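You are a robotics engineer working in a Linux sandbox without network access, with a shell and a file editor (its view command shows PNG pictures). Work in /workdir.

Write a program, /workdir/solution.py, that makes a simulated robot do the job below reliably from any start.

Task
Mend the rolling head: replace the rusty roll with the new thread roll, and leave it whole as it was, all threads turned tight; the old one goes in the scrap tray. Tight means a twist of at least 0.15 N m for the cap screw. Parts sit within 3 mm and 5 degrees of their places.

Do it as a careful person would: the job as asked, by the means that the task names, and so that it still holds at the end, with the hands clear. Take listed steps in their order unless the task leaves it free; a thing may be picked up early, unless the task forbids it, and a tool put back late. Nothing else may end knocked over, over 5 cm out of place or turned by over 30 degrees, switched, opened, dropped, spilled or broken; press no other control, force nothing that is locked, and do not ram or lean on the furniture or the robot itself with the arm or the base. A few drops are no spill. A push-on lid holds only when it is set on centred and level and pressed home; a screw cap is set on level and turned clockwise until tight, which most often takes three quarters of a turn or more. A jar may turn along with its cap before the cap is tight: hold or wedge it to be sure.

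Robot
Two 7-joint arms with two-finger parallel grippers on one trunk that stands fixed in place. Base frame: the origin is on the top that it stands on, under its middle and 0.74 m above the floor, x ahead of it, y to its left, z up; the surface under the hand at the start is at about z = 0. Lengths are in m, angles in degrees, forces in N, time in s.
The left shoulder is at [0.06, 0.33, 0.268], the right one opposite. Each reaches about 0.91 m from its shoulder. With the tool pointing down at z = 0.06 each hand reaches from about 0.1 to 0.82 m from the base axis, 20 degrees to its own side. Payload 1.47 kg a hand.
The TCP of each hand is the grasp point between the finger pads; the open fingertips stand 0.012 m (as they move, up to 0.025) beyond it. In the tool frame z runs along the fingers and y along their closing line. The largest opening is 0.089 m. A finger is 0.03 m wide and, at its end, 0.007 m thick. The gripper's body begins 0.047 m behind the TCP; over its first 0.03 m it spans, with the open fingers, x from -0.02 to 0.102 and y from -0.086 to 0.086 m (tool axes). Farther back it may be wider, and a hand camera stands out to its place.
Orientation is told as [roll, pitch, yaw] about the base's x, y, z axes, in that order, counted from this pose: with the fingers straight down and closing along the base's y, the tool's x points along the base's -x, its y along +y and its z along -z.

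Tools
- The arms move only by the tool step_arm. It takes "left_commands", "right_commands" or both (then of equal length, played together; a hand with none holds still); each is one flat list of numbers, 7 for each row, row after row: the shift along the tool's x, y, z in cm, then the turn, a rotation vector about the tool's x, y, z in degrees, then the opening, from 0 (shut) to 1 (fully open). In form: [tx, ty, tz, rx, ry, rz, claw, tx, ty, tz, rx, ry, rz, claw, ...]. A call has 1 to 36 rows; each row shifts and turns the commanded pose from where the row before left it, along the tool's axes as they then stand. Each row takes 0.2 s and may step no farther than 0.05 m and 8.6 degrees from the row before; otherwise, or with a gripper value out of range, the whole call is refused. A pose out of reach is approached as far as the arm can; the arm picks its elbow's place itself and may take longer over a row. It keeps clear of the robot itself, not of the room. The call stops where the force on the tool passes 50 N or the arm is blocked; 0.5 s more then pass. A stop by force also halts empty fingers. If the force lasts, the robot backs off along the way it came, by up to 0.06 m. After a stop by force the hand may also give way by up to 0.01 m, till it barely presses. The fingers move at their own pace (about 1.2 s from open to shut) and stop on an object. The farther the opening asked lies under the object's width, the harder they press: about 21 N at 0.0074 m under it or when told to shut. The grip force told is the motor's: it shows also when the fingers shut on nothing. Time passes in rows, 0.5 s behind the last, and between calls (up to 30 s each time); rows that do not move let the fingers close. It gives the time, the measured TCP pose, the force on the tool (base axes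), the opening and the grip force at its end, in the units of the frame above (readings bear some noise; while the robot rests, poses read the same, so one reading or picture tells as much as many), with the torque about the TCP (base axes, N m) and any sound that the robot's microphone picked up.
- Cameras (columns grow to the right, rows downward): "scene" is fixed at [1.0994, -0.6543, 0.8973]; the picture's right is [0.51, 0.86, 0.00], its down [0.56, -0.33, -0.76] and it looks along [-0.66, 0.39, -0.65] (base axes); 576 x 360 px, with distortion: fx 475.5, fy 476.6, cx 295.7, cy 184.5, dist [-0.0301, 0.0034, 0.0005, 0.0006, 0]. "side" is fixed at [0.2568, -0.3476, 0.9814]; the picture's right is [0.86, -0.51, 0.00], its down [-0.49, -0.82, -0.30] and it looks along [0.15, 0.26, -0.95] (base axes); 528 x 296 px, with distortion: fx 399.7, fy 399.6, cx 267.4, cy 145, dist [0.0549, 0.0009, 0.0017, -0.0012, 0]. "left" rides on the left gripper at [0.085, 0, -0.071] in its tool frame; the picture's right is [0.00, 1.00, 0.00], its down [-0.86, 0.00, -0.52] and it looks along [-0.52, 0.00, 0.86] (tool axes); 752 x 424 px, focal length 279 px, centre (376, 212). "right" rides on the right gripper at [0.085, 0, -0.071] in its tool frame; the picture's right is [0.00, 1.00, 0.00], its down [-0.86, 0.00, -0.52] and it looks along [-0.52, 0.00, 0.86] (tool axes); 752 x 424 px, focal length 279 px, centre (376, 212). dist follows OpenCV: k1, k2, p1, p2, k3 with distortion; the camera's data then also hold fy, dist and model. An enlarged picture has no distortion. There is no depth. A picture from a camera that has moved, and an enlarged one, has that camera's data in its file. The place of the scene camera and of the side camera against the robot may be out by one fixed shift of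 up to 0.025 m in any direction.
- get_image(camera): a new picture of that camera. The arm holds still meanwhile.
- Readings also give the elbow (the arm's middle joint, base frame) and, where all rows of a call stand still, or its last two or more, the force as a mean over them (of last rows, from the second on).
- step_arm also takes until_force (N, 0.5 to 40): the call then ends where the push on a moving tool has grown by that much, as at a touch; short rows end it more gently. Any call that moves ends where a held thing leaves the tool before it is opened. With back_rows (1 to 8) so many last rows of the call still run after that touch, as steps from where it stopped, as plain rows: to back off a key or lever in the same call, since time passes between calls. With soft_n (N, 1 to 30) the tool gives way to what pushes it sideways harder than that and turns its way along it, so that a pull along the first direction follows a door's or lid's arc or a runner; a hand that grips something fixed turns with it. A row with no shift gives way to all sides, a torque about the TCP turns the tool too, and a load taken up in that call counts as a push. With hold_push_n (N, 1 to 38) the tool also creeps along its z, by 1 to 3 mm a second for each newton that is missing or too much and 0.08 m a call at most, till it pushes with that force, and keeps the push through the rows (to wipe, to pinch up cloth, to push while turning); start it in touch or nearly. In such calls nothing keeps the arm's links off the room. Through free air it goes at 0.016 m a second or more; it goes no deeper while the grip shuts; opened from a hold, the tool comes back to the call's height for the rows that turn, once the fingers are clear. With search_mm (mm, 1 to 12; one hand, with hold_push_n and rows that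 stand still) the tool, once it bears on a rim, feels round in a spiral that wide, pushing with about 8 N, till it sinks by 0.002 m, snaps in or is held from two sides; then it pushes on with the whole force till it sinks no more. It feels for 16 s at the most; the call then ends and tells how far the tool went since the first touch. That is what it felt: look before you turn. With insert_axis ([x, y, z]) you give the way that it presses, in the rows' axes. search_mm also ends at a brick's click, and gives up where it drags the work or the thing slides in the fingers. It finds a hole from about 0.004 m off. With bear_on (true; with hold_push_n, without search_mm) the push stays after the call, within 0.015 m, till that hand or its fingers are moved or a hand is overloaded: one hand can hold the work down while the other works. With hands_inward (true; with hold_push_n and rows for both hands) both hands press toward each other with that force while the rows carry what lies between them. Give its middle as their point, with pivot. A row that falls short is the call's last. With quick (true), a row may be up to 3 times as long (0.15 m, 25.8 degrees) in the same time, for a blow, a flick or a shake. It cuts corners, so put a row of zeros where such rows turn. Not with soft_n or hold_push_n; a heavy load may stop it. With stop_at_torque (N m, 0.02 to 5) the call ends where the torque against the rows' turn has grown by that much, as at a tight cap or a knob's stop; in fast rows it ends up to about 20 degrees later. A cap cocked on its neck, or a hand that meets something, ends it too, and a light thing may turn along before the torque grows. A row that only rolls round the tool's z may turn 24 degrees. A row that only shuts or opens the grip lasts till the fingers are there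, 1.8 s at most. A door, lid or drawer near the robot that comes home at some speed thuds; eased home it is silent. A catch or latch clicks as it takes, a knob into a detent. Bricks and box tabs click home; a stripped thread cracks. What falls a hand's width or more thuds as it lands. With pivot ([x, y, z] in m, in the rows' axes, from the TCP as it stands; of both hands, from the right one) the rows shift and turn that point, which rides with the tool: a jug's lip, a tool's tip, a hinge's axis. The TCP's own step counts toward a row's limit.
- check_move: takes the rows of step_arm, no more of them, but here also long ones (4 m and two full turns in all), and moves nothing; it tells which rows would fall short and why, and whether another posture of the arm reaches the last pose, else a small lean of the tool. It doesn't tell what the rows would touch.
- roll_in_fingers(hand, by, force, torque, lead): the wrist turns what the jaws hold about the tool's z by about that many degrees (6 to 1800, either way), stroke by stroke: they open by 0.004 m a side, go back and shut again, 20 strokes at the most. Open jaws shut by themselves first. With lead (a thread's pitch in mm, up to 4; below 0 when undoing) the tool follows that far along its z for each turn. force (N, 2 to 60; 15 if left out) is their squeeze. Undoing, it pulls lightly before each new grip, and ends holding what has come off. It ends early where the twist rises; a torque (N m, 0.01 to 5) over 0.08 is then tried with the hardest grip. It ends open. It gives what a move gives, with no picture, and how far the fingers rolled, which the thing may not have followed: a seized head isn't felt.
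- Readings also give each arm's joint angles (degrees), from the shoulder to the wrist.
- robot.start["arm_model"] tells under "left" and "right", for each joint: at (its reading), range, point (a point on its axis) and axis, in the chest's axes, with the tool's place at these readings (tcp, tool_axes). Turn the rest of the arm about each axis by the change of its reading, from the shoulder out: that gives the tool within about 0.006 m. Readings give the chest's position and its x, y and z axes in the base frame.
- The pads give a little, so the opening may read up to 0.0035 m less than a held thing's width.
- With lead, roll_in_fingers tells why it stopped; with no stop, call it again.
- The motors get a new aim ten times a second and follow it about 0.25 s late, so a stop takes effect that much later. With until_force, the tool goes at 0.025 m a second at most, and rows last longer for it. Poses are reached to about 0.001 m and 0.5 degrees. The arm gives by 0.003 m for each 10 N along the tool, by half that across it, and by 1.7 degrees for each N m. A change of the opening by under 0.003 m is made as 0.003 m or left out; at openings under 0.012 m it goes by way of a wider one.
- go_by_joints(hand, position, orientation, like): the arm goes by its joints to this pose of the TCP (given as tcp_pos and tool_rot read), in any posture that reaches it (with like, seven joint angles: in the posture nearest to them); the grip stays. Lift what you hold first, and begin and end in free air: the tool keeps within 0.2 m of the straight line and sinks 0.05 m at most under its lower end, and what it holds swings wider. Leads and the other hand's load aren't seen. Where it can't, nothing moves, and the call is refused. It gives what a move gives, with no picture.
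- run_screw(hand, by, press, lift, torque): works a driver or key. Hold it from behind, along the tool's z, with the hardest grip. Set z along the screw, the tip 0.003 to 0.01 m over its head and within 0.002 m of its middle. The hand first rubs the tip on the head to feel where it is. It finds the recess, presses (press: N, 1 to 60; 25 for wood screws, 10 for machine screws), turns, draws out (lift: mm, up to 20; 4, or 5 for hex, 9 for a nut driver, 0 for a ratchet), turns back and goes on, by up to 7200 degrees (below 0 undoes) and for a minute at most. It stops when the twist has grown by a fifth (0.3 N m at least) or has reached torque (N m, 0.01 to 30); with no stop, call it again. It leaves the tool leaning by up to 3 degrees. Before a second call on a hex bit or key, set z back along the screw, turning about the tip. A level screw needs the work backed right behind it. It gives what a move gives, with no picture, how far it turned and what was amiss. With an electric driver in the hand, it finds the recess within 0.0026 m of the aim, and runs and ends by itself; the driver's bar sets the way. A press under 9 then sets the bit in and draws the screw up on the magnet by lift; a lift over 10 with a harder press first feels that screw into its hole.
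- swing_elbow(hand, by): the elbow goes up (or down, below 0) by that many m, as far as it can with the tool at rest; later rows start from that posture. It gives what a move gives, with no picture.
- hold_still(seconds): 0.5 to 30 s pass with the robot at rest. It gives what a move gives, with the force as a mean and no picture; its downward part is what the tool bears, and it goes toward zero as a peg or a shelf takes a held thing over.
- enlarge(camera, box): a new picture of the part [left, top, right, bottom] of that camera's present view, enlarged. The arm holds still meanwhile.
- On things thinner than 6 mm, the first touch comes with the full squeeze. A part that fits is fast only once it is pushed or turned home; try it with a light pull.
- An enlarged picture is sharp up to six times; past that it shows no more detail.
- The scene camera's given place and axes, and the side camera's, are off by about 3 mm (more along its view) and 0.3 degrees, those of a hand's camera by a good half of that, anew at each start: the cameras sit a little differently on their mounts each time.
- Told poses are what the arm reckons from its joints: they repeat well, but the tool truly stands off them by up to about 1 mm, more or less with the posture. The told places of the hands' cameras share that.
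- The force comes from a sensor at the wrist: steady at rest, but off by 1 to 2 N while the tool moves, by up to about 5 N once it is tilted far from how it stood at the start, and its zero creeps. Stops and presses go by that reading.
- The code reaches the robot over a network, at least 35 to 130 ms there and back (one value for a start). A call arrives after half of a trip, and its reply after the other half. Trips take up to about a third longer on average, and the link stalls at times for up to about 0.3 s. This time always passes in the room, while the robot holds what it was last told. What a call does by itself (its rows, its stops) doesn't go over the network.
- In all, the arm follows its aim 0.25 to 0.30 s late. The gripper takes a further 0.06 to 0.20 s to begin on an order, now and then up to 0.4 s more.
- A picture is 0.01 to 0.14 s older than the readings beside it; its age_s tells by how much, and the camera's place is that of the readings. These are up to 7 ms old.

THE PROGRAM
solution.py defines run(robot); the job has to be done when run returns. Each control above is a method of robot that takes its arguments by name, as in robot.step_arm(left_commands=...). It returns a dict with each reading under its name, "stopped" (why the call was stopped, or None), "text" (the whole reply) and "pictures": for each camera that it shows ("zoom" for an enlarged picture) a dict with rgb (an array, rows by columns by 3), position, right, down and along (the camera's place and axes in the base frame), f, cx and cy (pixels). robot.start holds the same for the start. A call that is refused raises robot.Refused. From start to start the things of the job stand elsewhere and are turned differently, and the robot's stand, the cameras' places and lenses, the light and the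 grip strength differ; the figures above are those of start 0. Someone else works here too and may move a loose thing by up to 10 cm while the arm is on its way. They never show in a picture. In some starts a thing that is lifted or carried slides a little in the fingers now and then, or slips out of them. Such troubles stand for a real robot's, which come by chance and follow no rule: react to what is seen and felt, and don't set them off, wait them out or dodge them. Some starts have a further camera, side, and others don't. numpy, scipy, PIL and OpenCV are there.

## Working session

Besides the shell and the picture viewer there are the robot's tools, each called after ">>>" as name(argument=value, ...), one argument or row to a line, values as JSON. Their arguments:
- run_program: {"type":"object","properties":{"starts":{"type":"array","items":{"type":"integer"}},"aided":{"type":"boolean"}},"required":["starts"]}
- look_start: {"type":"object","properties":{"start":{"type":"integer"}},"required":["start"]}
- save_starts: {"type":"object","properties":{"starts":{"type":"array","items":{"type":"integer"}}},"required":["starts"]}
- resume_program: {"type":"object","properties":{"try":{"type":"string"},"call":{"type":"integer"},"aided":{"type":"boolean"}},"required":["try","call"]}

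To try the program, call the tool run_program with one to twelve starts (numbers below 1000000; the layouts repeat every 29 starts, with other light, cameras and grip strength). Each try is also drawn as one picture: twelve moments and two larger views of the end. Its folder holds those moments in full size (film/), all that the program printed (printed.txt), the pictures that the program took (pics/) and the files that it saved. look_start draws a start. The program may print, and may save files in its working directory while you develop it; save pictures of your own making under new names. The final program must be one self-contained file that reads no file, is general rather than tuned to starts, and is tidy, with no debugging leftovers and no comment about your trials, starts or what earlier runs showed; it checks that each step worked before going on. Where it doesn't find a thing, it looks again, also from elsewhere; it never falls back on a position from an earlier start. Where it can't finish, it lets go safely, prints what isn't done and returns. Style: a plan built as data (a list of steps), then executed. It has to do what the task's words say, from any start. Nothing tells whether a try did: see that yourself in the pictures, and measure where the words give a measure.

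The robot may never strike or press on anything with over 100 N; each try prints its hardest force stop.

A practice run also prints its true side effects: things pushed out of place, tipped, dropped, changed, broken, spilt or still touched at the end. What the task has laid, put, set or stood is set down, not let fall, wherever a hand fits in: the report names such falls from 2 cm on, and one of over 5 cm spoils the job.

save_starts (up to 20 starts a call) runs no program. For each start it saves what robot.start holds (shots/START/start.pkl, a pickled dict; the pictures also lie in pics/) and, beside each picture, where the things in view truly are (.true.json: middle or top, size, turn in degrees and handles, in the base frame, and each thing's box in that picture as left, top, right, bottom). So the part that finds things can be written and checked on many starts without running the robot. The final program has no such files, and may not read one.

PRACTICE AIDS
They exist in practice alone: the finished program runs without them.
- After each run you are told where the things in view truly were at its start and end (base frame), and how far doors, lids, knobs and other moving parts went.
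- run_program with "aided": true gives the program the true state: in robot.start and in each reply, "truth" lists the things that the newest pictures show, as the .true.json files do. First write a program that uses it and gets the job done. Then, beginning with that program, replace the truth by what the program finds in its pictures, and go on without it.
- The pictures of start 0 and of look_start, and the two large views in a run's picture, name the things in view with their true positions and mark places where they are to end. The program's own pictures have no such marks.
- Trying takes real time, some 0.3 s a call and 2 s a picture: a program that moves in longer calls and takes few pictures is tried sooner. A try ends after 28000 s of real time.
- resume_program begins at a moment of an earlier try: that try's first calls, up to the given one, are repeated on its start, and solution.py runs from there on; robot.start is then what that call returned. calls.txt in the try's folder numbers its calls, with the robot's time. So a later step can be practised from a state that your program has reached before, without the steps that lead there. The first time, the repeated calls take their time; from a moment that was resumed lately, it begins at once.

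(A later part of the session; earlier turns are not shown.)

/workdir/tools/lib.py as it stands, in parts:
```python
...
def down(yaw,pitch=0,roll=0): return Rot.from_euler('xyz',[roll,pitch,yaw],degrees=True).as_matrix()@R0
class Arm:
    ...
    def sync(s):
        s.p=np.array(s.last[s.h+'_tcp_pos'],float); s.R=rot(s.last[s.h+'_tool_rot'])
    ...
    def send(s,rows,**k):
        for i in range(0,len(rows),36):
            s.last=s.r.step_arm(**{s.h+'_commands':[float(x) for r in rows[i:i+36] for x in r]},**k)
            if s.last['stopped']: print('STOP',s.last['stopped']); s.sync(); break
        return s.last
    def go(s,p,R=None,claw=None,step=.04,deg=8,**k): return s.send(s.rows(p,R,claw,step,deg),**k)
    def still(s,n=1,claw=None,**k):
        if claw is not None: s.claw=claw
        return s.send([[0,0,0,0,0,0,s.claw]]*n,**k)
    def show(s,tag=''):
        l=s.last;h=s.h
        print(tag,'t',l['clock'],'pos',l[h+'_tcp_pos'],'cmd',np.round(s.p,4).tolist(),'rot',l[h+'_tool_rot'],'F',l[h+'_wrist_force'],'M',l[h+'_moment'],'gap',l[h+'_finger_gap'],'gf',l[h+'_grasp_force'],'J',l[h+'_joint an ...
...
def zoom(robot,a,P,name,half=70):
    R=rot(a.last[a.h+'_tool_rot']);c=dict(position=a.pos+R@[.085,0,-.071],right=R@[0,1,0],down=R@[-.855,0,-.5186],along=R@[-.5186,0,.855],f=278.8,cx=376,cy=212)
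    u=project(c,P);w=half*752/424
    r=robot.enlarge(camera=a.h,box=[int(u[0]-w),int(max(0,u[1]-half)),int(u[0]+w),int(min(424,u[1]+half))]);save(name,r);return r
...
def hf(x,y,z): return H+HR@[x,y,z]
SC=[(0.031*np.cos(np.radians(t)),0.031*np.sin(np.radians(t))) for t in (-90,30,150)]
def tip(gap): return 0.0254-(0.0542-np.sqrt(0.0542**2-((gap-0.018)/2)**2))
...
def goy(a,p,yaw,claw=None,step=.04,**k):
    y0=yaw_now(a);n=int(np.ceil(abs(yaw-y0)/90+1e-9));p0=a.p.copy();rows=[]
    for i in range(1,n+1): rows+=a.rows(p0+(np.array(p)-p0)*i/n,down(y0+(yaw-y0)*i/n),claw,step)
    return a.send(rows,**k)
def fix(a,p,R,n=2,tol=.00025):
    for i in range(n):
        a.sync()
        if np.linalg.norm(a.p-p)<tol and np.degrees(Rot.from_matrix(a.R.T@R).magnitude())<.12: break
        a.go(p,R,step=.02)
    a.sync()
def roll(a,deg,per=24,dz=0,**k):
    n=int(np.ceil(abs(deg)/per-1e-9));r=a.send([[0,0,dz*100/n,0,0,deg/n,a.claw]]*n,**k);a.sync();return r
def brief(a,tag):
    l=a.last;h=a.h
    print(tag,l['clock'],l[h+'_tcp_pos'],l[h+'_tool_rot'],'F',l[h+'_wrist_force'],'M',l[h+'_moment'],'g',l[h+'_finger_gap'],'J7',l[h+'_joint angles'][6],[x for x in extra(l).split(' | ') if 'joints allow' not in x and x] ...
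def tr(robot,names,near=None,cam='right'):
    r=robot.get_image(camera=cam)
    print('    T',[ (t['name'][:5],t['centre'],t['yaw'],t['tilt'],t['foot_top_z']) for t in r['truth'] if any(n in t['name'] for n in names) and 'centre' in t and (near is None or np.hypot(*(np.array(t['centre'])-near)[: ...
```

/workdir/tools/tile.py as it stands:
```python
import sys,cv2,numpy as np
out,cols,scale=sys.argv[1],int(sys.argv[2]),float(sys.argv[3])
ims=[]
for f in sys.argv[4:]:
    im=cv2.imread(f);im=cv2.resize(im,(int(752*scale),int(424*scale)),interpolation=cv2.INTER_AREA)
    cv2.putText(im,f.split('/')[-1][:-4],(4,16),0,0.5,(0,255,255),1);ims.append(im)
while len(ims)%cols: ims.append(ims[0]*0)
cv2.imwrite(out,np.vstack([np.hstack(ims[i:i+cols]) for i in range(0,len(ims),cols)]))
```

```bash
cd /workdir; d=$(ls -d runs/* | tail -1); echo $d; cat $d/log.txt
```

```text
runs/008_start0
fixed 19.1 [0.3673, -0.1982, 0.1939] [0.2, -0.2, 15.2] F [0.0, 0.3, -0.6] M [-0.05, 0.0, -0.01] g 0.0175 J7 147.5 
in 20.4 [0.3675, -0.1982, 0.1863] [-0.1, 0.1, 15.2] F [-0.7, 0.3, 4.2] M [0.04, -0.03, 0.01] g 0.0175 J7 147.5 
u 21.2 [0.3671, -0.1986, 0.1865] [0.2, -0.2, 19.0] F [0.2, 1.5, 2.7] M [0.15, -0.08, 0.01] g 0.0175 J7 144.0 
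u 22.0 [0.3671, -0.1986, 0.1865] [0.1, -0.2, 23.0] F [-0.1, 0.8, 3.1] M [-0.04, -0.08, -0.09] g 0.0175 J7 140.6 
u 22.8 [0.3671, -0.1989, 0.1865] [0.2, -0.3, 27.1] F [0.6, 2.0, 2.3] M [0.08, -0.02, -0.03] g 0.0175 J7 137.0 
u 23.7 [0.367, -0.1981, 0.1865] [-0.2, -0.1, 31.1] F [1.7, 1.1, 2.4] M [0.11, -0.18, -0.01] g 0.0175 J7 133.9 
u 24.5 [0.3671, -0.1981, 0.1865] [-0.1, 0.0, 34.9] F [0.6, 0.9, 3.0] M [0.1, -0.11, -0.02] g 0.0175 J7 130.6 
u 25.3 [0.3669, -0.1984, 0.1865] [0.0, -0.3, 38.9] F [0.3, 1.3, 3.5] M [0.05, -0.02, -0.02] g 0.0175 J7 127.0 
u 26.1 [0.367, -0.1982, 0.1865] [-0.1, -0.1, 43.1] F [0.5, 0.9, 3.4] M [0.1, 0.0, -0.01] g 0.0175 J7 123.2 
u 27.0 [0.3667, -0.1986, 0.1865] [0.0, -0.4, 47.0] F [0.8, 1.4, 2.6] M [0.14, -0.11, 0.0] g 0.0175 J7 119.7 
u 27.8 [0.3667, -0.1986, 0.1865] [-0.1, -0.4, 50.9] F [0.4, 0.9, 3.1] M [0.15, -0.1, -0.02] g 0.0175 J7 116.3 
u 28.6 [0.3666, -0.1985, 0.1866] [-0.1, -0.3, 55.2] F [0.5, 1.5, 3.3] M [0.13, -0.11, 0.0] g 0.0175 J7 112.7 
    T [('cap s', [0.367, -0.199, 0.082], -10.0, 0, [0.072, 0.093]), ('tee h', [0.367, -0.199, 0.142], -125.0, 0, [0.087, 0.196])]
stroke 31.5 [0.3669, -0.1985, 0.1872] [0.0, -0.1, -44.8] F [-1.2, 0.1, 6.0] M [0.02, 0.08, 0.0] g 0.0175 J7 -117.9 
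    T [('cap s', [0.367, -0.199, 0.083], -110.0, 0, [0.072, 0.093]), ('tee h', [0.367, -0.198, 0.143], 135.0, 0, [0.088, 0.197])]
in 36.3 [0.3668, -0.1986, 0.1872] [-0.1, 0.0, 14.9] F [-0.1, 0.2, 0.2] M [-0.02, -0.05, 0.0] g 0.0175 J7 147.2 
stroke 39.9 [0.3669, -0.1988, 0.1882] [0.1, 0.2, -45.0] F [0.3, 0.1, 0.9] M [0.04, 0.02, 0.0] g 0.0175 J7 -116.5 
    T [('cap s', [0.367, -0.199, 0.084], -170.0, 0, [0.073, 0.094]), ('tee h', [0.367, -0.199, 0.144], 135.0, 0, [0.089, 0.198])]
in 45.0 [0.3667, -0.1988, 0.1882] [-0.1, -0.1, 15.1] F [-0.8, 0.5, 1.6] M [-0.02, 0.07, 0.0] g 0.0175 J7 150.8 
stroke 48.6 [0.3668, -0.1987, 0.1891] [0.1, 0.1, -45.0] F [0.2, 0.1, -0.3] M [0.02, -0.04, -0.01] g 0.0175 J7 -114.5 
    T [('cap s', [0.367, -0.199, 0.085], 130.0, 0, [0.074, 0.095]), ('tee h', [0.366, -0.198, 0.145], 135.0, 1, [0.09, 0.199])]
in 53.7 [0.3666, -0.1984, 0.189] [-0.3, 0.0, 14.7] F [-1.0, 0.0, 0.8] M [-0.03, 0.01, 0.0] g 0.0175 J7 154.3 
stroke 57.3 [0.3672, -0.1983, 0.1901] [-0.2, 0.0, -45.1] F [-1.2, 0.1, 3.0] M [0.01, 0.06, -0.02] g 0.0175 J7 -113.1 
    T [('cap s', [0.367, -0.199, 0.086], 70.0, 0, [0.076, 0.097]), ('tee h', [0.367, -0.198, 0.146], 135.0, 1, [0.091, 0.2])]
in 62.3 [0.3685, -0.1982, 0.1933] [-0.1, 0.2, 15.1] F [-1.5, -0.4, 7.1] M [-0.06, 0.09, -0.01] g 0.0175 J7 156.8 
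stroke 65.9 [0.3677, -0.1987, 0.1941] [-0.2, -0.4, -44.6] F [0.9, -1.2, 2.2] M [-0.12, -0.09, 0.01] g 0.0179 J7 -112.2 
    T [('cap s', [0.367, -0.199, 0.087], 11.0, 0, [0.077, 0.098]), ('tee h', [0.367, -0.198, 0.147], 135.0, 0, [0.092, 0.201])]
in 71.0 [0.368, -0.1984, 0.1944] [-0.1, 0.0, 14.8] F [-0.1, 1.1, 0.7] M [0.07, -0.07, 0.01] g 0.0175 J7 159.3 
stroke 74.7 [0.3675, -0.1986, 0.1953] [-0.2, 0.0, -45.0] F [-0.3, 0.5, 2.7] M [0.0, 0.08, 0.0] g 0.0179 J7 -111.4 
    T [('cap s', [0.367, -0.199, 0.088], -50.0, 0, [0.078, 0.099]), ('tee h', [0.367, -0.198, 0.148], 135.0, 0, [0.094, 0.202])]
in 79.6 [0.3665, -0.1985, 0.1954] [-0.2, -0.5, 15.1] F [1.7, 0.9, 1.0] M [0.01, -0.18, 0.0] g 0.0175 J7 160.5 
stroke 83.2 [0.3667, -0.1991, 0.1965] [0.2, -0.2, -45.0] F [0.5, 0.7, 0.8] M [-0.02, -0.06, 0.01] g 0.0179 J7 -110.5 
    T [('cap s', [0.367, -0.199, 0.089], -110.0, 0, [0.079, 0.1]), ('tee h', [0.366, -0.198, 0.149], 135.0, 1, [0.094, 0.203])]
in 88.4 [0.3673, -0.1981, 0.1963] [-0.2, 0.1, 15.2] F [-0.1, 0.0, 0.2] M [-0.07, 0.01, 0.01] g 0.0175 J7 162.4 
stroke 92.0 [0.3673, -0.1983, 0.1965] [0.0, 0.0, -44.7] F [-0.3, 0.2, 2.8] M [-0.07, 0.04, 0.01] g 0.0175 J7 -110.2 
    T [('cap s', [0.367, -0.198, 0.089], -169.0, 0, [0.079, 0.1]), ('tee h', [0.367, -0.198, 0.149], 135.0, 0, [0.095, 0.203])]
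in 96.9 [0.3668, -0.1994, 0.1967] [-0.1, -0.2, 14.7] F [0.1, 0.5, 0.2] M [-0.04, 0.01, 0.02] g 0.0175 J7 163.6 
stroke 100.5 [0.3669, -0.1993, 0.1967] [0.3, -0.2, -44.9] F [-0.9, 0.6, 2.9] M [0.11, 0.01, 0.01] g 0.0175 J7 -109.6 
    T [('cap s', [0.367, -0.199, 0.089], 134.0, 0, [0.079, 0.1]), ('tee h', [0.367, -0.199, 0.149], 135.0, 1, [0.095, 0.203])]
in 105.4 [0.3671, -0.199, 0.1966] [-0.1, -0.2, 15.0] F [-0.2, 0.2, 0.4] M [-0.04, -0.05, 0.02] g 0.0175 J7 164.2 
stroke 109.0 [0.3673, -0.1992, 0.1965] [0.1, 0.2, -44.9] F [-0.5, 0.0, 3.1] M [0.02, 0.06, 0.01] g 0.0175 J7 -109.7 
    T [('cap s', [0.367, -0.199, 0.089], 74.0, 0, [0.079, 0.1]), ('tee h', [0.367, -0.199, 0.149], 135.0, 0, [0.095, 0.203])]
```

```bash
cd /workdir; cat > tools/e7.py <<'E'
def run(robot):
    a=Arm(robot,'right')
    K=hf(.205,.030,.103)
    goy(a,K+[0,0,.08],135,claw=.5); a.go(K+[0,0,.01],step=.02); fix(a,K,down(135))
    r=a.still(1,claw=0); brief(a,'grip')
    a.go(K+[0,0,.11],step=.02); 
    for k in range(3):
        S=hf(*SC[k],.092+.099+.003)
        goy(a,S+[0,0,.02],15);a.sync()
        fix(a,S,down(15),2); brief(a,'fixed')
        r=a.go(S-[0,0,.009],step=.003); a.sync(); brief(a,'in')
        if k==0:
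            for i in range(12): roll(a,-1); brief(a,'u')
            roll(a,-288)
        else:
            roll(a,-300,hold_push_n=3)
        for i in range(7):
            z=a.p[2]
            a.send([[0,0,-.4,0,0,0,0]]*2+[[0,0,0,0,0,300/13,0]]*13);a.sync()
            a.go([S[0],S[1],z-.0005],down(15),step=.003); a.sync()
            roll(a,-300,hold_push_n=3); brief(a,'stroke')
        tr(robot,['key','screw'],S)
        a.go(a.p+[0,0,.02],step=.004)
    goy(a,K+[0,0,.11],135); a.sync(); fix(a,K+[0,0,.06],down(135)); zoom(robot,a,K-[0,0,.05],'k6',50)
    a.go(K+[0,0,.002],step=.005); brief(a,'home'); a.still(1,claw=.5); a.go(K+[0,0,.08]); tr(robot,['key'])
    goy(a,hf(0,0,.16),45,claw=1); zoom(robot,a,hf(0,0,.09),'k7',70)
E
cat tools/lib.py tools/e7.py > solution.py
```

```text
(no output)
```

>>> run_program(
  starts=[1,3],
  aided=true,
)

```text
start 1: the program ran to its end; ended at 266 s after 114 calls; force stops 3, the hardest at 120 N; side effects: none; picture: runs/009_start1/film.png
truly, at the start (base frame, m): thread roll middle [0.284, -0.291, 0.013], turned 11.0 degrees; bronze thrust washer middle [0.367, -0.199, 0.073], turned -45.0 degrees; thread roll middle [0.419, -0.185, 0.057], turned -45.0 degrees; bronze thrust washer middle [0.419, -0.185, 0.073], turned -45.0 degrees; thread roll middle [0.381, -0.147, 0.057], turned -45.0 degrees; bronze thrust washer middle [0.381, -0.147, 0.073], turned -45.0 degrees; front plate middle [0.383, -0.182, 0.089], turned -45.0 degrees; cap screw middle [0.367, -0.199, 0.082], turned -45.0 degrees; cap screw middle [0.419, -0.185, 0.082], turned -45.0 degrees; cap screw middle [0.381, -0.147, 0.082], turned -45.0 degrees; rusty roll middle [0.367, -0.199, 0.057], turned -45.0 degrees;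 scrap tray top [0.275, -0.078, 0.004], turned -145.0 degrees; tee handled hex key middle [0.555, -0.301, 0.058], turned -45.0 degrees; leaflet middle [0.567, 0.018, 0.133], turned -47.0 degrees; scrap tray middle [0.275, -0.078, 0.015], turned -145.0 degrees
truly, at the end (base frame, m): thread roll middle [0.284, -0.291, 0.013], turned 11.0 degrees; bronze thrust washer middle [0.367, -0.199, 0.073], turned -45.0 degrees; thread roll middle [0.419, -0.185, 0.057], turned -45.0 degrees; bronze thrust washer middle [0.419, -0.185, 0.073], turned -45.0 degrees; thread roll middle [0.381, -0.147, 0.057], turned -45.0 degrees; bronze thrust washer middle [0.381, -0.147, 0.073], turned -45.0 degrees; front plate middle [0.383, -0.182, 0.089], turned -45.0 degrees; cap screw middle [0.367, -0.198, 0.089], turned -165.0 degrees; cap screw middle [0.419, -0.185, 0.089], turned -48.0 degrees; cap screw middle [0.381, -0.147, 0.085], turned 131.0 degrees; rusty roll middle [0.367, -0.199, 0.057], turned -45.0 degrees; scrap tray top [0.275, -0.078, 0.004], turned -145.0 degrees; scrap tray middle [0.275, -0.078, 0.015], turned -145.0 degrees; leaflet middle [0.567, 0.018, 0.133], turned -47.0 degrees; tee handled hex key middle [0.62, -0.371, 0.054], turned 133.0 degrees

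start 3: the program ran to its end; ended at 258 s after 113 calls; force stops 1, the hardest at 60 N; side effects: none; picture: runs/009_start3/film.png
truly, at the start (base frame, m): thread roll middle [0.157, -0.138, 0.013], turned -20.0 degrees; bronze thrust washer middle [0.367, -0.199, 0.073], turned -45.0 degrees; thread roll middle [0.419, -0.185, 0.057], turned -45.0 degrees; bronze thrust washer middle [0.419, -0.185, 0.073], turned -45.0 degrees; thread roll middle [0.381, -0.147, 0.057], turned -45.0 degrees; bronze thrust washer middle [0.381, -0.147, 0.073], turned -45.0 degrees; front plate middle [0.383, -0.182, 0.089], turned -45.0 degrees; cap screw middle [0.367, -0.199, 0.082], turned -45.0 degrees; cap screw middle [0.419, -0.185, 0.082], turned -45.0 degrees; cap screw middle [0.381, -0.147, 0.082], turned -45.0 degrees; rusty roll middle [0.367, -0.199, 0.057], turned -45.0 degrees; scrap tray top [0.242, 0.012, 0.004], turned 136.0 degrees; leaflet middle [0.592, -0.047, 0.133], turned -51.0 degrees; tee handled hex key middle [0.555, -0.301, 0.058], turned -45.0 degrees; scrap tray middle [0.242, 0.012, 0.015], turned 136.0 degrees
truly, at the end (base frame, m): thread roll middle [0.157, -0.138, 0.013], turned -20.0 degrees; bronze thrust washer middle [0.367, -0.199, 0.073], turned -45.0 degrees; thread roll middle [0.419, -0.185, 0.057], turned -45.0 degrees; bronze thrust washer middle [0.419, -0.185, 0.073], turned -45.0 degrees; thread roll middle [0.381, -0.147, 0.057], turned -45.0 degrees; bronze thrust washer middle [0.381, -0.147, 0.073], turned -45.0 degrees; front plate middle [0.383, -0.183, 0.089], turned -45.0 degrees; cap screw middle [0.367, -0.199, 0.089], turned -165.0 degrees; cap screw middle [0.419, -0.185,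 0.089], turned -165.0 degrees; cap screw middle [0.381, -0.147, 0.082], turned -13.0 degrees; rusty roll middle [0.367, -0.199, 0.057], turned -45.0 degrees; scrap tray top [0.242, 0.012, 0.004], turned 136.0 degrees; leaflet middle [0.592, -0.047, 0.133], turned -51.0 degrees; scrap tray middle [0.242, 0.012, 0.015], turned 136.0 degrees; tee handled hex key middle [0.623, -0.374, 0.054], turned 127.0 degrees
```

```bash
cd /workdir; for d in $(ls -d runs/* | tail -2); do echo $d; cut -c1-150 $d/log.txt | grep -v '^stroke' ; done
```

```text
runs/009_start1
grip 8.9 [0.5548, -0.3007, 0.1031] [-0.2, 0.2, 135.0] F [-0.1, 0.1, 0.0] M [-0.04, 0.0, 0.0] g 0.0175 J7 59.3 
fixed 16.5 [0.3669, -0.1982, 0.1936] [-0.2, 0.2, 15.0] F [0.0, 0.2, -0.4] M [-0.02, -0.01, 0.0] g 0.0175 J7 161.2 
in 17.7 [0.3669, -0.199, 0.1862] [-0.1, 0.3, 15.0] F [-0.9, 0.3, 2.0] M [0.0, -0.01, 0.0] g 0.0175 J7 161.1 
u 18.5 [0.3669, -0.199, 0.1862] [-0.1, 0.3, 15.9] F [-0.4, 0.2, 3.0] M [-0.05, 0.06, -0.01] g 0.0175 J7 160.3 
u 19.3 [0.367, -0.1989, 0.1862] [-0.1, 0.3, 16.9] F [-0.5, -0.1, 3.2] M [-0.03, 0.07, -0.01] g 0.0175 J7 159.4 
u 20.1 [0.3666, -0.1988, 0.1862] [-0.2, 0.1, 17.9] F [-1.6, -0.2, 3.7] M [-0.06, 0.19, -0.02] g 0.0175 J7 158.6 
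u 20.9 [0.3671, -0.1987, 0.1862] [-0.1, 0.5, 18.9] F [-1.7, -0.1, 3.6] M [-0.05, 0.17, -0.01] g 0.0175 J7 157.9 
u 21.8 [0.3667, -0.1986, 0.1862] [-0.3, 0.2, 19.9] F [-1.6, -0.4, 3.6] M [-0.02, 0.14, -0.03] g 0.0175 J7 157.0 
u 22.6 [0.367, -0.1993, 0.1862] [0.2, 0.3, 20.9] F [-1.3, -0.1, 3.7] M [-0.06, 0.17, -0.06] g 0.0175 J7 155.9 
u 23.4 [0.3671, -0.199, 0.1862] [0.0, 0.4, 21.9] F [-2.4, 0.0, 3.9] M [-0.05, 0.22, -0.09] g 0.0175 J7 155.2 
u 24.2 [0.3668, -0.199, 0.1862] [-0.1, 0.2, 22.8] F [-1.5, 0.7, 3.4] M [-0.06, 0.23, -0.07] g 0.0175 J7 154.4 
u 25.1 [0.3671, -0.199, 0.1862] [0.0, 0.4, 23.7] F [-2.1, 0.1, 3.8] M [-0.03, 0.11, -0.06] g 0.0175 J7 153.6 
u 25.9 [0.3672, -0.199, 0.1862] [0.0, 0.5, 25.0] F [-1.9, 0.2, 3.1] M [0.06, 0.15, -0.05] g 0.0175 J7 152.5 
u 26.8 [0.3671, -0.1989, 0.1862] [0.0, 0.4, 25.9] F [-2.5, -0.1, 4.3] M [-0.01, 0.25, -0.01] g 0.0175 J7 151.8 
u 27.7 [0.3668, -0.1989, 0.1862] [-0.1, 0.2, 26.9] F [-1.6, -0.2, 3.6] M [-0.01, 0.18, -0.03] g 0.0175 J7 150.9 
    T [('cap s', [0.367, -0.198, 0.089], -168.0, 0, [0.079, 0.1]), ('tee h', [0.368, -0.199, 0.149], 135.0, 1, [0.095, 0.203])]
fixed 103.3 [0.4192, -0.1842, 0.1938] [-0.2, -0.1, 15.4] F [2.7, 1.0, -0.9] M [0.02, -0.31, -0.01] g 0.0181 J7 175.4 
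in 104.6 [0.4197, -0.1846, 0.1922] [-0.1, 0.1, 15.4] F [-1.2, 0.4, 14.0] M [0.06, 0.14, -0.01] g 0.0181 J7 175.6 
    T [('cap s', [0.419, -0.185, 0.089], -49.0, 0, [0.079, 0.1]), ('tee h', [0.419, -0.185, 0.149], 135.0, 1, [0.095, 0.203])]
fixed 177.9 [0.4001, -0.1702, 0.2242] [-1.3, 7.1, 160.7] F [-26.6, 5.2, -0.4] M [-0.76, -4.28, 1.32] g 0.0181 J7 11.0 ['right hand out of reach, appro
in 181.9 [0.4001, -0.1702, 0.2242] [-1.3, 7.1, 160.7] F [-26.7, 5.1, -0.2] M [-0.76, -4.3, 1.31] g 0.0181 J7 11.0 
STOP stopped in row 6 (right hand): the force on the tool passed its limit at 50 N (the readings are from after the stop); the commanded pose is now t
STOP stopped in row 15 (right hand): the force on the tool passed its limit at 50 N (the readings are from after the stop); the commanded pose is now 
STOP stopped in row 9 (right hand): the force on the tool passed its limit at 120 N (the readings are from after the stop) (hand on the other arm); th
    T [('cap s', [0.381, -0.147, 0.085], 131.0, 0, [0.074, 0.095]), ('tee h', [0.386, -0.151, 0.138], 135.0, 5, [0.081, 0.196])]
home 259.3 [0.5511, -0.3014, 0.0975] [-0.3, 0.1, 134.8] F [1.5, -1.7, 8.1] M [0.18, 0.09, -0.01] g 0.0181 J7 48.3 ['hardest press of base, trunk or ar
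    T [('tee h', [0.62, -0.371, 0.054], 133.0, 180, [0.0, 0.108])]
runs/009_start3
grip 8.8 [0.5553, -0.301, 0.1027] [-0.2, -0.4, 134.9] F [0.0, -0.4, 0.5] M [0.0, 0.01, 0.0] g 0.0175 J7 60.3 
fixed 16.2 [0.3668, -0.1986, 0.1937] [0.2, 0.0, 14.9] F [0.1, 0.2, -0.7] M [-0.03, 0.02, 0.0] g 0.0175 J7 157.9 
in 17.4 [0.3673, -0.1984, 0.1861] [0.2, 0.2, 14.9] F [-1.1, -0.2, 3.3] M [-0.01, 0.11, -0.01] g 0.0175 J7 157.9 
u 18.1 [0.3674, -0.1984, 0.1861] [0.1, 0.2, 15.8] F [-0.6, -0.4, 3.2] M [-0.04, 0.05, -0.02] g 0.0175 J7 157.2 
u 18.9 [0.3675, -0.1984, 0.1861] [0.1, 0.3, 16.8] F [-0.8, -0.5, 3.4] M [-0.03, 0.05, -0.02] g 0.0175 J7 156.4 
u 19.7 [0.3676, -0.1983, 0.1861] [0.1, 0.4, 17.8] F [-0.8, -0.3, 3.3] M [-0.06, 0.07, 0.01] g 0.0175 J7 155.6 
u 20.5 [0.3676, -0.1983, 0.1861] [0.1, 0.4, 18.7] F [-0.7, -0.5, 3.1] M [0.03, 0.07, -0.01] g 0.0175 J7 154.9 
u 21.3 [0.3678, -0.1982, 0.1861] [0.1, 0.5, 19.9] F [-2.1, 0.4, 3.1] M [0.08, 0.13, -0.03] g 0.0175 J7 153.9 
u 22.1 [0.3674, -0.1987, 0.1861] [0.3, 0.2, 20.7] F [-1.4, -1.0, 3.4] M [-0.04, 0.06, -0.07] g 0.0175 J7 153.0 
u 22.9 [0.367, -0.1986, 0.1861] [0.2, 0.0, 21.8] F [-2.2, 0.1, 3.3] M [0.03, 0.16, -0.09] g 0.0175 J7 152.0 
u 23.6 [0.3674, -0.1989, 0.1861] [0.4, 0.2, 22.8] F [-2.7, 0.5, 4.3] M [0.1, 0.13, -0.06] g 0.0175 J7 151.1 
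u 24.4 [0.3671, -0.1988, 0.1861] [0.2, 0.0, 23.8] F [-1.0, 0.1, 2.9] M [0.05, 0.02, -0.07] g 0.0175 J7 150.2 
u 25.2 [0.3671, -0.1988, 0.1861] [0.3, 0.0, 24.7] F [-1.1, 0.1, 3.4] M [0.04, 0.05, -0.06] g 0.0175 J7 149.4 
u 26.0 [0.3674, -0.1986, 0.1861] [0.2, 0.2, 26.0] F [-0.9, 0.1, 3.8] M [0.01, 0.09, -0.04] g 0.0175 J7 148.5 
u 26.8 [0.3674, -0.1986, 0.1861] [0.3, 0.2, 27.0] F [-1.0, -0.4, 3.3] M [0.04, 0.06, -0.02] g 0.0175 J7 147.7 
    T [('cap s', [0.367, -0.199, 0.089], -169.0, 0, [0.079, 0.1]), ('tee h', [0.367, -0.199, 0.149], 135.0, 0, [0.095, 0.203])]
fixed 100.9 [0.4192, -0.1854, 0.1939] [0.0, 0.5, 14.6] F [0.0, 0.1, -0.1] M [-0.02, -0.01, -0.01] g 0.0175 J7 176.3 
in 102.1 [0.4191, -0.1842, 0.186] [-0.1, 0.3, 14.6] F [-0.4, -0.3, 3.2] M [0.01, -0.04, 0.01] g 0.0175 J7 175.9 
    T [('cap s', [0.419, -0.185, 0.089], -168.0, 0, [0.079, 0.1]), ('tee h', [0.419, -0.186, 0.149], 135.0, 1, [0.094, 0.204])]
STOP stopped in row 15 (left hand): the force on the tool passed its limit at 60 N (the readings are from after the stop) (hand on the other arm); the
fixed 174.6 [0.3813, -0.1467, 0.1935] [0.1, 0.2, 15.1] F [-0.1, -0.3, -0.5] M [0.04, 0.0, 0.01] g 0.0175 J7 -163.8 ['stops so far: 1, the hardest at 6
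in 175.8 [0.381, -0.1464, 0.1858] [-0.1, -0.1, 15.1] F [1.2, -0.6, 2.0] M [-0.02, -0.19, -0.01] g 0.0175 J7 -163.6 ['stops so far: 1, the hardest at 6
    T [('cap s', [0.381, -0.147, 0.082], -13.0, 0, [0.072, 0.093]), ('tee h', [0.385, -0.151, 0.138], 135.0, 6, [0.081, 0.196])]
home 251.7 [0.5555, -0.2998, 0.1055] [-0.1, 0.1, 134.7] F [-0.5, 0.1, -0.3] M [-0.01, -0.06, 0.0] g 0.0175 J7 50.7 ['stops so far: 1, the hardest at 6
    T [('tee h', [0.623, -0.374, 0.054], 127.0, 180, [0.0, 0.108])]
```

```bash
cd /workdir; cat >> tools/lib.py <<'E'
def az(a,p):
    return np.degrees(np.arctan2(p[1]-(.33 if a.h=='left' else -.33),p[0]-.06))
def pick_yaw(a,p,yaw,mod,rel=180):
    t=az(a,p)+rel; return yaw+mod*round((t-yaw)/mod)
def park(robot,h):
    b=Arm(robot,h);y=.33 if h=='left' else -.33
    b.go(b.p+[0,0,max(0,.36-b.p[2])]); goy(b,[.31,y,.36],90); b.show('park');return b
E
cat > tools/e8.py <<'E'
def run(robot):
    park(robot,'left')
    a=Arm(robot,'right')
    K=hf(.205,.030,.103)
    goy(a,K+[0,0,.08],135,claw=.5); a.go(K+[0,0,.01],step=.02); fix(a,K,down(135))
    r=a.still(1,claw=0); brief(a,'grip')
    a.go(K+[0,0,.11],step=.02); 
    for k in range(3):
        S=hf(*SC[k],.092+.099+.003)
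        y0=pick_yaw(a,S,135,60,50)
        goy(a,S+[0,0,.02],y0);a.sync()
        fix(a,S,down(y0),2); brief(a,'fixed')
        r=a.go(S-[0,0,.009],step=.003); a.sync(); brief(a,'in')
        y1=az(a,S)+330
        roll(a,y0-y1,hold_push_n=3); brief(a,'stroke')
        for i in range(7):
            z=a.p[2]
            a.send([[0,0,-.4,0,0,0,0]]*2+[[0,0,0,0,0,300/13,0]]*13);a.sync()
            a.go([S[0],S[1],z-.0005],down(y1-300),step=.003); a.sync(); 
            if i in (0,6): brief(a,'in')
            roll(a,-300,hold_push_n=3)
        brief(a,'stroke')
        tr(robot,['key','screw'],S)
        a.go(a.p+[0,0,.02],step=.004)
    goy(a,K+[0,0,.11],135); a.sync(); fix(a,K+[0,0,.06],down(135)); zoom(robot,a,K-[0,0,.05],'k6',50)
    a.go(K+[0,0,.002],step=.005); brief(a,'home'); a.still(1,claw=.5); a.go(K+[0,0,.08]); tr(robot,['key'])
    goy(a,hf(0,0,.16),225,claw=1); zoom(robot,a,hf(0,0,.09),'k7',70)
E
cat tools/lib.py tools/e8.py > solution.py
```

```text
(no output)
```

>>> run_program(
  starts=[3],
  aided=true,
)

```text
start 3: the program ran to its end; ended at 250 s after 102 calls; force stops 0; side effects: none; picture: runs/010_start3/film.png
truly, at the start (base frame, m): thread roll middle [0.157, -0.138, 0.013], turned -20.0 degrees; bronze thrust washer middle [0.367, -0.199, 0.073], turned -45.0 degrees; thread roll middle [0.419, -0.185, 0.057], turned -45.0 degrees; bronze thrust washer middle [0.419, -0.185, 0.073], turned -45.0 degrees; thread roll middle [0.381, -0.147, 0.057], turned -45.0 degrees; bronze thrust washer middle [0.381, -0.147, 0.073], turned -45.0 degrees; front plate middle [0.383, -0.182, 0.089], turned -45.0 degrees; cap screw middle [0.367, -0.199, 0.082], turned -45.0 degrees; cap screw middle [0.419, -0.185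, 0.082], turned -45.0 degrees; cap screw middle [0.381, -0.147, 0.082], turned -45.0 degrees; rusty roll middle [0.367, -0.199, 0.057], turned -45.0 degrees; scrap tray top [0.242, 0.012, 0.004], turned 136.0 degrees; leaflet middle [0.592, -0.047, 0.133], turned -51.0 degrees; tee handled hex key middle [0.555, -0.301, 0.058], turned -45.0 degrees; scrap tray middle [0.242, 0.012, 0.015], turned 136.0 degrees
truly, at the end (base frame, m): thread roll middle [0.157, -0.138, 0.013], turned -20.0 degrees; thread roll middle [0.419, -0.185, 0.057], turned -45.0 degrees; bronze thrust washer middle [0.419, -0.185, 0.073], turned -45.0 degrees; thread roll middle [0.381, -0.147, 0.057], turned -45.0 degrees; bronze thrust washer middle [0.381, -0.147, 0.073], turned -45.0 degrees; front plate middle [0.383, -0.182, 0.089], turned -45.0 degrees; cap screw middle [0.367, -0.199, 0.089], turned 173.0 degrees; cap screw middle [0.419, -0.184, 0.089], turned 172.0 degrees; cap screw middle [0.381, -0.147, 0.089], turned 180.0 degrees; rusty roll middle [0.367, -0.199, 0.057], turned -45.0 degrees; scrap tray top [0.242, 0.012, 0.004], turned 136.0 degrees; tee handled hex key middle [0.554, -0.301, 0.058], turned -45.0 degrees; leaflet middle [0.592, -0.047, 0.133], turned -51.0 degrees; scrap tray middle [0.242, 0.012, 0.015], turned 136.0 degrees
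```

```bash
cd /workdir; for d in $(ls -d runs/* | tail -1); do echo $d; cut -c1-190 $d/log.txt  ; tail -3 $d/calls.txt; done;  python3 tools/tile.py view/t.png 2 1 $d/k*_zoom.png
```

```text
runs/010_start3
park t 4.1 pos [0.3094, 0.33, 0.3604] cmd [0.31, 0.33, 0.36] rot [-0.1, 0.3, 89.9] F [-0.3, -0.3, 0.1] M [0.05, -0.05, -0.01] gap 0.0888 gf 0.0 J [9.2, -44.3, -5.6, 131.5, -3.7, 92.5, -85.1]
grip 12.9 [0.5552, -0.3009, 0.1029] [-0.3, -0.2, 135.2] F [0.2, 0.2, 0.4] M [-0.03, 0.04, 0.0] g 0.0175 J7 60.1 
fixed 18.6 [0.3673, -0.1987, 0.1939] [-0.1, -0.3, 74.5] F [0.0, 0.0, -0.5] M [0.0, 0.01, -0.01] g 0.0175 J7 102.5 
in 19.8 [0.3669, -0.199, 0.1865] [-0.1, -0.2, 74.5] F [-1.6, -0.4, 3.1] M [-0.05, 0.11, -0.01] g 0.0175 J7 102.6 
stroke 23.1 [0.3669, -0.1986, 0.1874] [0.0, -0.1, -6.9] F [-0.8, -0.6, 3.0] M [-0.06, 0.0, -0.01] g 0.0175 J7 -149.1 
in 28.0 [0.367, -0.1985, 0.1873] [0.0, -0.1, 53.0] F [-0.2, -0.1, 1.0] M [-0.06, 0.03, 0.0] g 0.0175 J7 124.2 
in 78.4 [0.367, -0.1991, 0.1936] [0.2, -0.3, 53.2] F [0.5, 1.8, 0.6] M [0.19, -0.11, 0.0] g 0.0175 J7 132.0 
stroke 82.0 [0.3666, -0.1992, 0.1939] [0.2, -0.2, -6.7] F [1.0, 1.6, 0.8] M [0.19, -0.11, 0.0] g 0.0175 J7 -144.2 
    T [('cap s', [0.367, -0.199, 0.089], 169.0, 0, [0.079, 0.1]), ('tee h', [0.367, -0.199, 0.149], 173.0, 0, [0.095, 0.203])]
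fixed 93.0 [0.4191, -0.186, 0.194] [0.0, -0.3, 74.9] F [0.2, -0.2, -0.3] M [0.04, 0.04, 0.0] g 0.0175 J7 120.2 
in 94.4 [0.4191, -0.1846, 0.1861] [0.0, -0.1, 75.0] F [-1.0, -1.4, 3.3] M [-0.05, 0.09, 0.01] g 0.0175 J7 120.7 
stroke 97.7 [0.4188, -0.1844, 0.1871] [0.0, 0.0, -7.8] F [0.0, -1.0, 3.2] M [-0.05, 0.05, 0.0] g 0.0175 J7 -149.4 
in 102.5 [0.4191, -0.1849, 0.1875] [0.3, -0.1, 51.7] F [0.3, -0.5, 0.0] M [-0.01, -0.07, 0.0] g 0.0175 J7 143.0 
in 152.9 [0.419, -0.1845, 0.1933] [0.0, 0.2, 51.9] F [-0.7, 0.2, 1.4] M [-0.02, 0.05, 0.0] g 0.0175 J7 143.1 
stroke 156.5 [0.4191, -0.1848, 0.1935] [0.2, 0.0, -7.8] F [-0.6, -0.9, 1.7] M [-0.1, 0.04, 0.0] g 0.0175 J7 -149.6 
    T [('cap s', [0.419, -0.184, 0.089], 168.0, 0, [0.079, 0.1]), ('tee h', [0.419, -0.185, 0.149], 172.0, 0, [0.095, 0.203])]
fixed 167.8 [0.3815, -0.1467, 0.1949] [-0.4, 0.1, 74.9] F [-0.4, -0.1, 0.3] M [0.02, -0.04, 0.0] g 0.0175 J7 123.3 
in 169.3 [0.3808, -0.1464, 0.1862] [-0.3, 0.1, 75.0] F [-1.6, -0.4, 4.7] M [0.01, 0.09, 0.01] g 0.0175 J7 123.6 
stroke 172.8 [0.3806, -0.1466, 0.1871] [0.0, -0.2, -0.1] F [-0.5, -0.2, 2.9] M [0.02, 0.05, -0.01] g 0.0175 J7 -149.0 
in 177.5 [0.3804, -0.1469, 0.1875] [-0.2, -0.2, 59.5] F [-0.5, -0.9, -0.4] M [-0.09, -0.05, 0.0] g 0.0175 J7 137.9 
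in 227.8 [0.381, -0.1468, 0.1932] [0.1, -0.1, 59.9] F [-0.3, -0.3, 2.0] M [-0.01, -0.11, 0.01] g 0.0175 J7 138.0 
stroke 231.4 [0.3809, -0.1464, 0.1935] [0.0, 0.0, 0.0] F [-0.7, -0.1, 3.2] M [0.01, 0.0, 0.0] g 0.0175 J7 -148.8 
    T [('cap s', [0.381, -0.147, 0.089], 176.0, 0, [0.079, 0.1]), ('tee h', [0.381, -0.147, 0.149], 180.0, 0, [0.095, 0.203])]
home 244.9 [0.5551, -0.3, 0.1052] [-0.2, 0.0, 135.2] F [-0.3, 0.0, -0.1] M [0.0, -0.03, 0.0] g 0.0175 J7 46.7 
    T [('tee h', [0.554, -0.301, 0.058], -45.0, 2, [0.004, 0.112])]
100 247.3 s get_image
101 250.3 s step_arm
102 250.3 s enlarge
```

View /workdir/view/t.png

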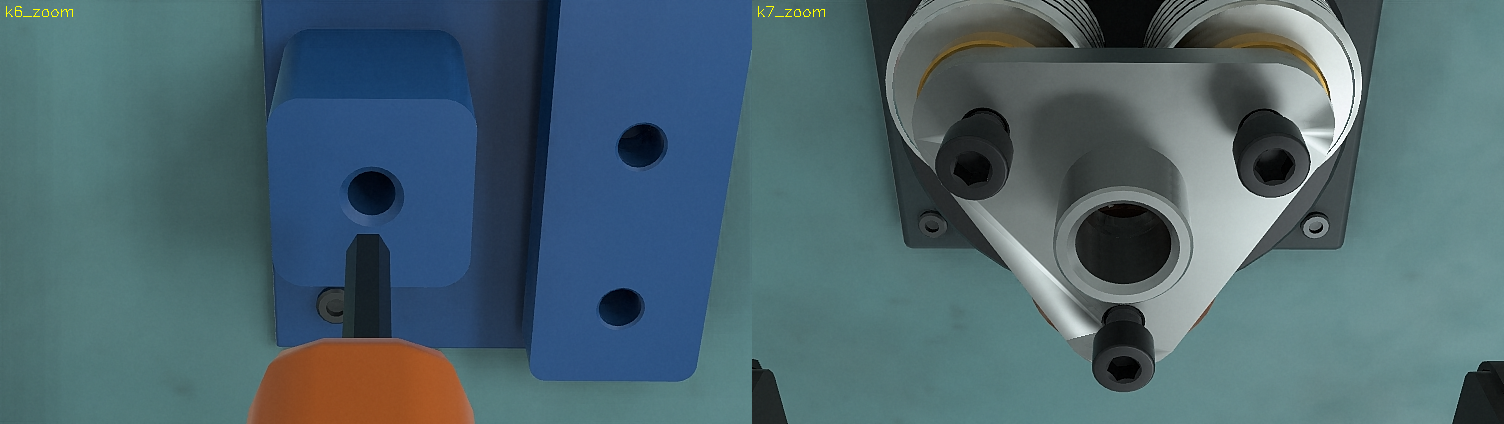

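```bash
cd /workdir; cat >> tools/lib.py <<'E'
def grab(a,P,ztip,width,yaw,shift=0,tag='g'):
    R=down(yaw);t=np.array([P[0],P[1],ztip+tip(width)])+R[:,0]*shift
    goy(a,[t[0],t[1],max(.15,t[2]+.03)],yaw,claw=(width+.007)/.0889);a.sync()
    a.go(t+[0,0,.025],R);fix(a,t+[0,0,.025],R,1);a.sync();a.go(t,R,step=.006);brief(a,tag+' down');a.sync()
    a.still(1,claw=0);brief(a,tag+' shut');return t
def lower(a,t,R,tag,h=.015,over=0.001):
    a.sync();a.go(t+[0,0,h],R);fix(a,t+[0,0,h],R,2);a.go(t-[0,0,over],R,step=.004);brief(a,tag+' set');a.sync()
def release(a,w):
    a.still(1,claw=(w+.008)/.0889);a.go([a.p[0],a.p[1],.16],step=.02)
E
cat > tools/e9.py <<'E'
def run(robot):
    a=Arm(robot,'right');Y=225;R=down(Y)
    t=grab(a,hf(0,0,0),.088,.024,Y,-.0085,'plate'); zoom(robot,a,hf(0,0,.09),'p0',110)
    a.go(t+[0,0,.015],step=.003);brief(a,'up');a.go(t+[0,0,.04],step=.01);tr(robot,['plate','screw']);zoom(robot,a,a.pos-[0,0,.03],'p1',110)
    d=HR@[0,-.14,0]
    a.go(t+d+[0,0,.04],step=.02);lower(a,t+d-[0,0,.076],R,'plate');release(a,.024);tr(robot,['plate','screw']);zoom(robot,a,hf(0,-.14,.02),'p2',50)
    a.go(hf(0,0,.16),claw=1);zoom(robot,a,hf(0,0,.07),'p3',70)
    S=hf(*SC[0],0)
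    w=grab(a,S,.0712,.030,Y,0,'washer');a.go(w+[0,0,.015],step=.004);brief(a,'up');a.go(w+[0,0,.03]);zoom(robot,a,a.pos-[0,0,.022],'p4',90)
    dw=HR@[.1,-.1,0]
    a.go(w+dw+[0,0,.03],step=.02);lower(a,w+dw-[0,0,.070],R,'washer');release(a,.03);tr(robot,['washer']);zoom(robot,a,S+dw,'p5',40)
    r=grab(a,S,.049,.046,Y,0,'rusty');a.go(r+[0,0,.04],step=.005);brief(a,'up');a.go(r+[0,0,.06]);zoom(robot,a,a.pos-[0,0,.01],'p6',130)
    T=np.array([.242,.012,r[2]-.040]);a.go(T+[0,0,.1],step=.02);lower(a,T,R,'tray');release(a,.046);tr(robot,['rusty'])
    n=grab(a,[.157,-.138,0],.005,.046,Y,0,'new');a.go(n+[0,0,.11],step=.02);zoom(robot,a,a.pos-[0,0,.01],'p7',130)
    a.go(r+[0,0,.06],step=.02);zoom(robot,a,S+[0,0,.079],'p8',130);lower(a,r,R,'new',.04);release(a,.046);tr(robot,['thread'])
    w2=grab(a,S+dw,.0012,.030,Y,0,'washer');a.go(w2+[0,0,.1],step=.02);a.go(w+[0,0,.03],step=.02);lower(a,w,R,'washer');release(a,.03);tr(robot,['washer'])
    t2=grab(a,hf(0,-.14,0),.012,.024,Y,-.0085,'plate');a.go(t2+[0,0,.116],step=.01);a.go(t+[0,0,.04],step=.02);lower(a,t,R,'plate',.02);release(a,.024);tr(robot,['plate','screw'])
    a.go(hf(0,0,.16),claw=1);zoom(robot,a,hf(0,0,.09),'p9',70)
E
cat tools/lib.py tools/e9.py > solution.py
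```

```text
(no output)
```

>>> resume_program(
  try="010_start3",
  call=102,
  aided=true,
)

```text
start 3: the program ran to its end; ended at 368 s after 100 calls; force stops 0; side effects: none; picture: runs/011_start3/film.png
truly, at the start (base frame, m): thread roll middle [0.157, -0.138, 0.013], turned -20.0 degrees; bronze thrust washer middle [0.367, -0.199, 0.073], turned -45.0 degrees; thread roll middle [0.419, -0.185, 0.057], turned -45.0 degrees; bronze thrust washer middle [0.419, -0.185, 0.073], turned -45.0 degrees; thread roll middle [0.381, -0.147, 0.057], turned -45.0 degrees; bronze thrust washer middle [0.381, -0.147, 0.073], turned -45.0 degrees; front plate middle [0.383, -0.182, 0.089], turned -45.0 degrees; cap screw middle [0.367, -0.199, 0.082], turned -45.0 degrees; cap screw middle [0.419, -0.185, 0.082], turned -45.0 degrees; cap screw middle [0.381, -0.147, 0.082], turned -45.0 degrees; rusty roll middle [0.367, -0.199, 0.057], turned -45.0 degrees; scrap tray top [0.242, 0.012, 0.004], turned 136.0 degrees; leaflet middle [0.592, -0.047, 0.133], turned -51.0 degrees; tee handled hex key middle [0.555, -0.301, 0.058], turned -45.0 degrees; scrap tray middle [0.242, 0.012, 0.015], turned 136.0 degrees
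truly, at the end (base frame, m): thread roll middle [0.367, -0.199, 0.057], turned -21.0 degrees; thread roll middle [0.419, -0.185, 0.057], turned -45.0 degrees; bronze thrust washer middle [0.419, -0.185, 0.073], turned -45.0 degrees; thread roll middle [0.381, -0.147, 0.057], turned -45.0 degrees; bronze thrust washer middle [0.381, -0.147, 0.073], turned -45.0 degrees; front plate middle [0.383, -0.182, 0.089], turned -45.0 degrees; cap screw middle [0.367, -0.199, 0.089], turned 172.0 degrees; cap screw middle [0.419, -0.185, 0.089], turned 171.0 degrees; cap screw middle [0.381, -0.147, 0.089], turned 179.0 degrees; rusty roll middle [0.242, 0.011, 0.017], turned -46.0 degrees; scrap tray top [0.242, 0.012, 0.004], turned 136.0 degrees; tee handled hex key middle [0.554, -0.301, 0.058], turned -45.0 degrees; leaflet middle [0.592, -0.047, 0.133], turned -51.0 degrees; scrap tray middle [0.242, 0.012, 0.015], turned 136.0 degrees
```

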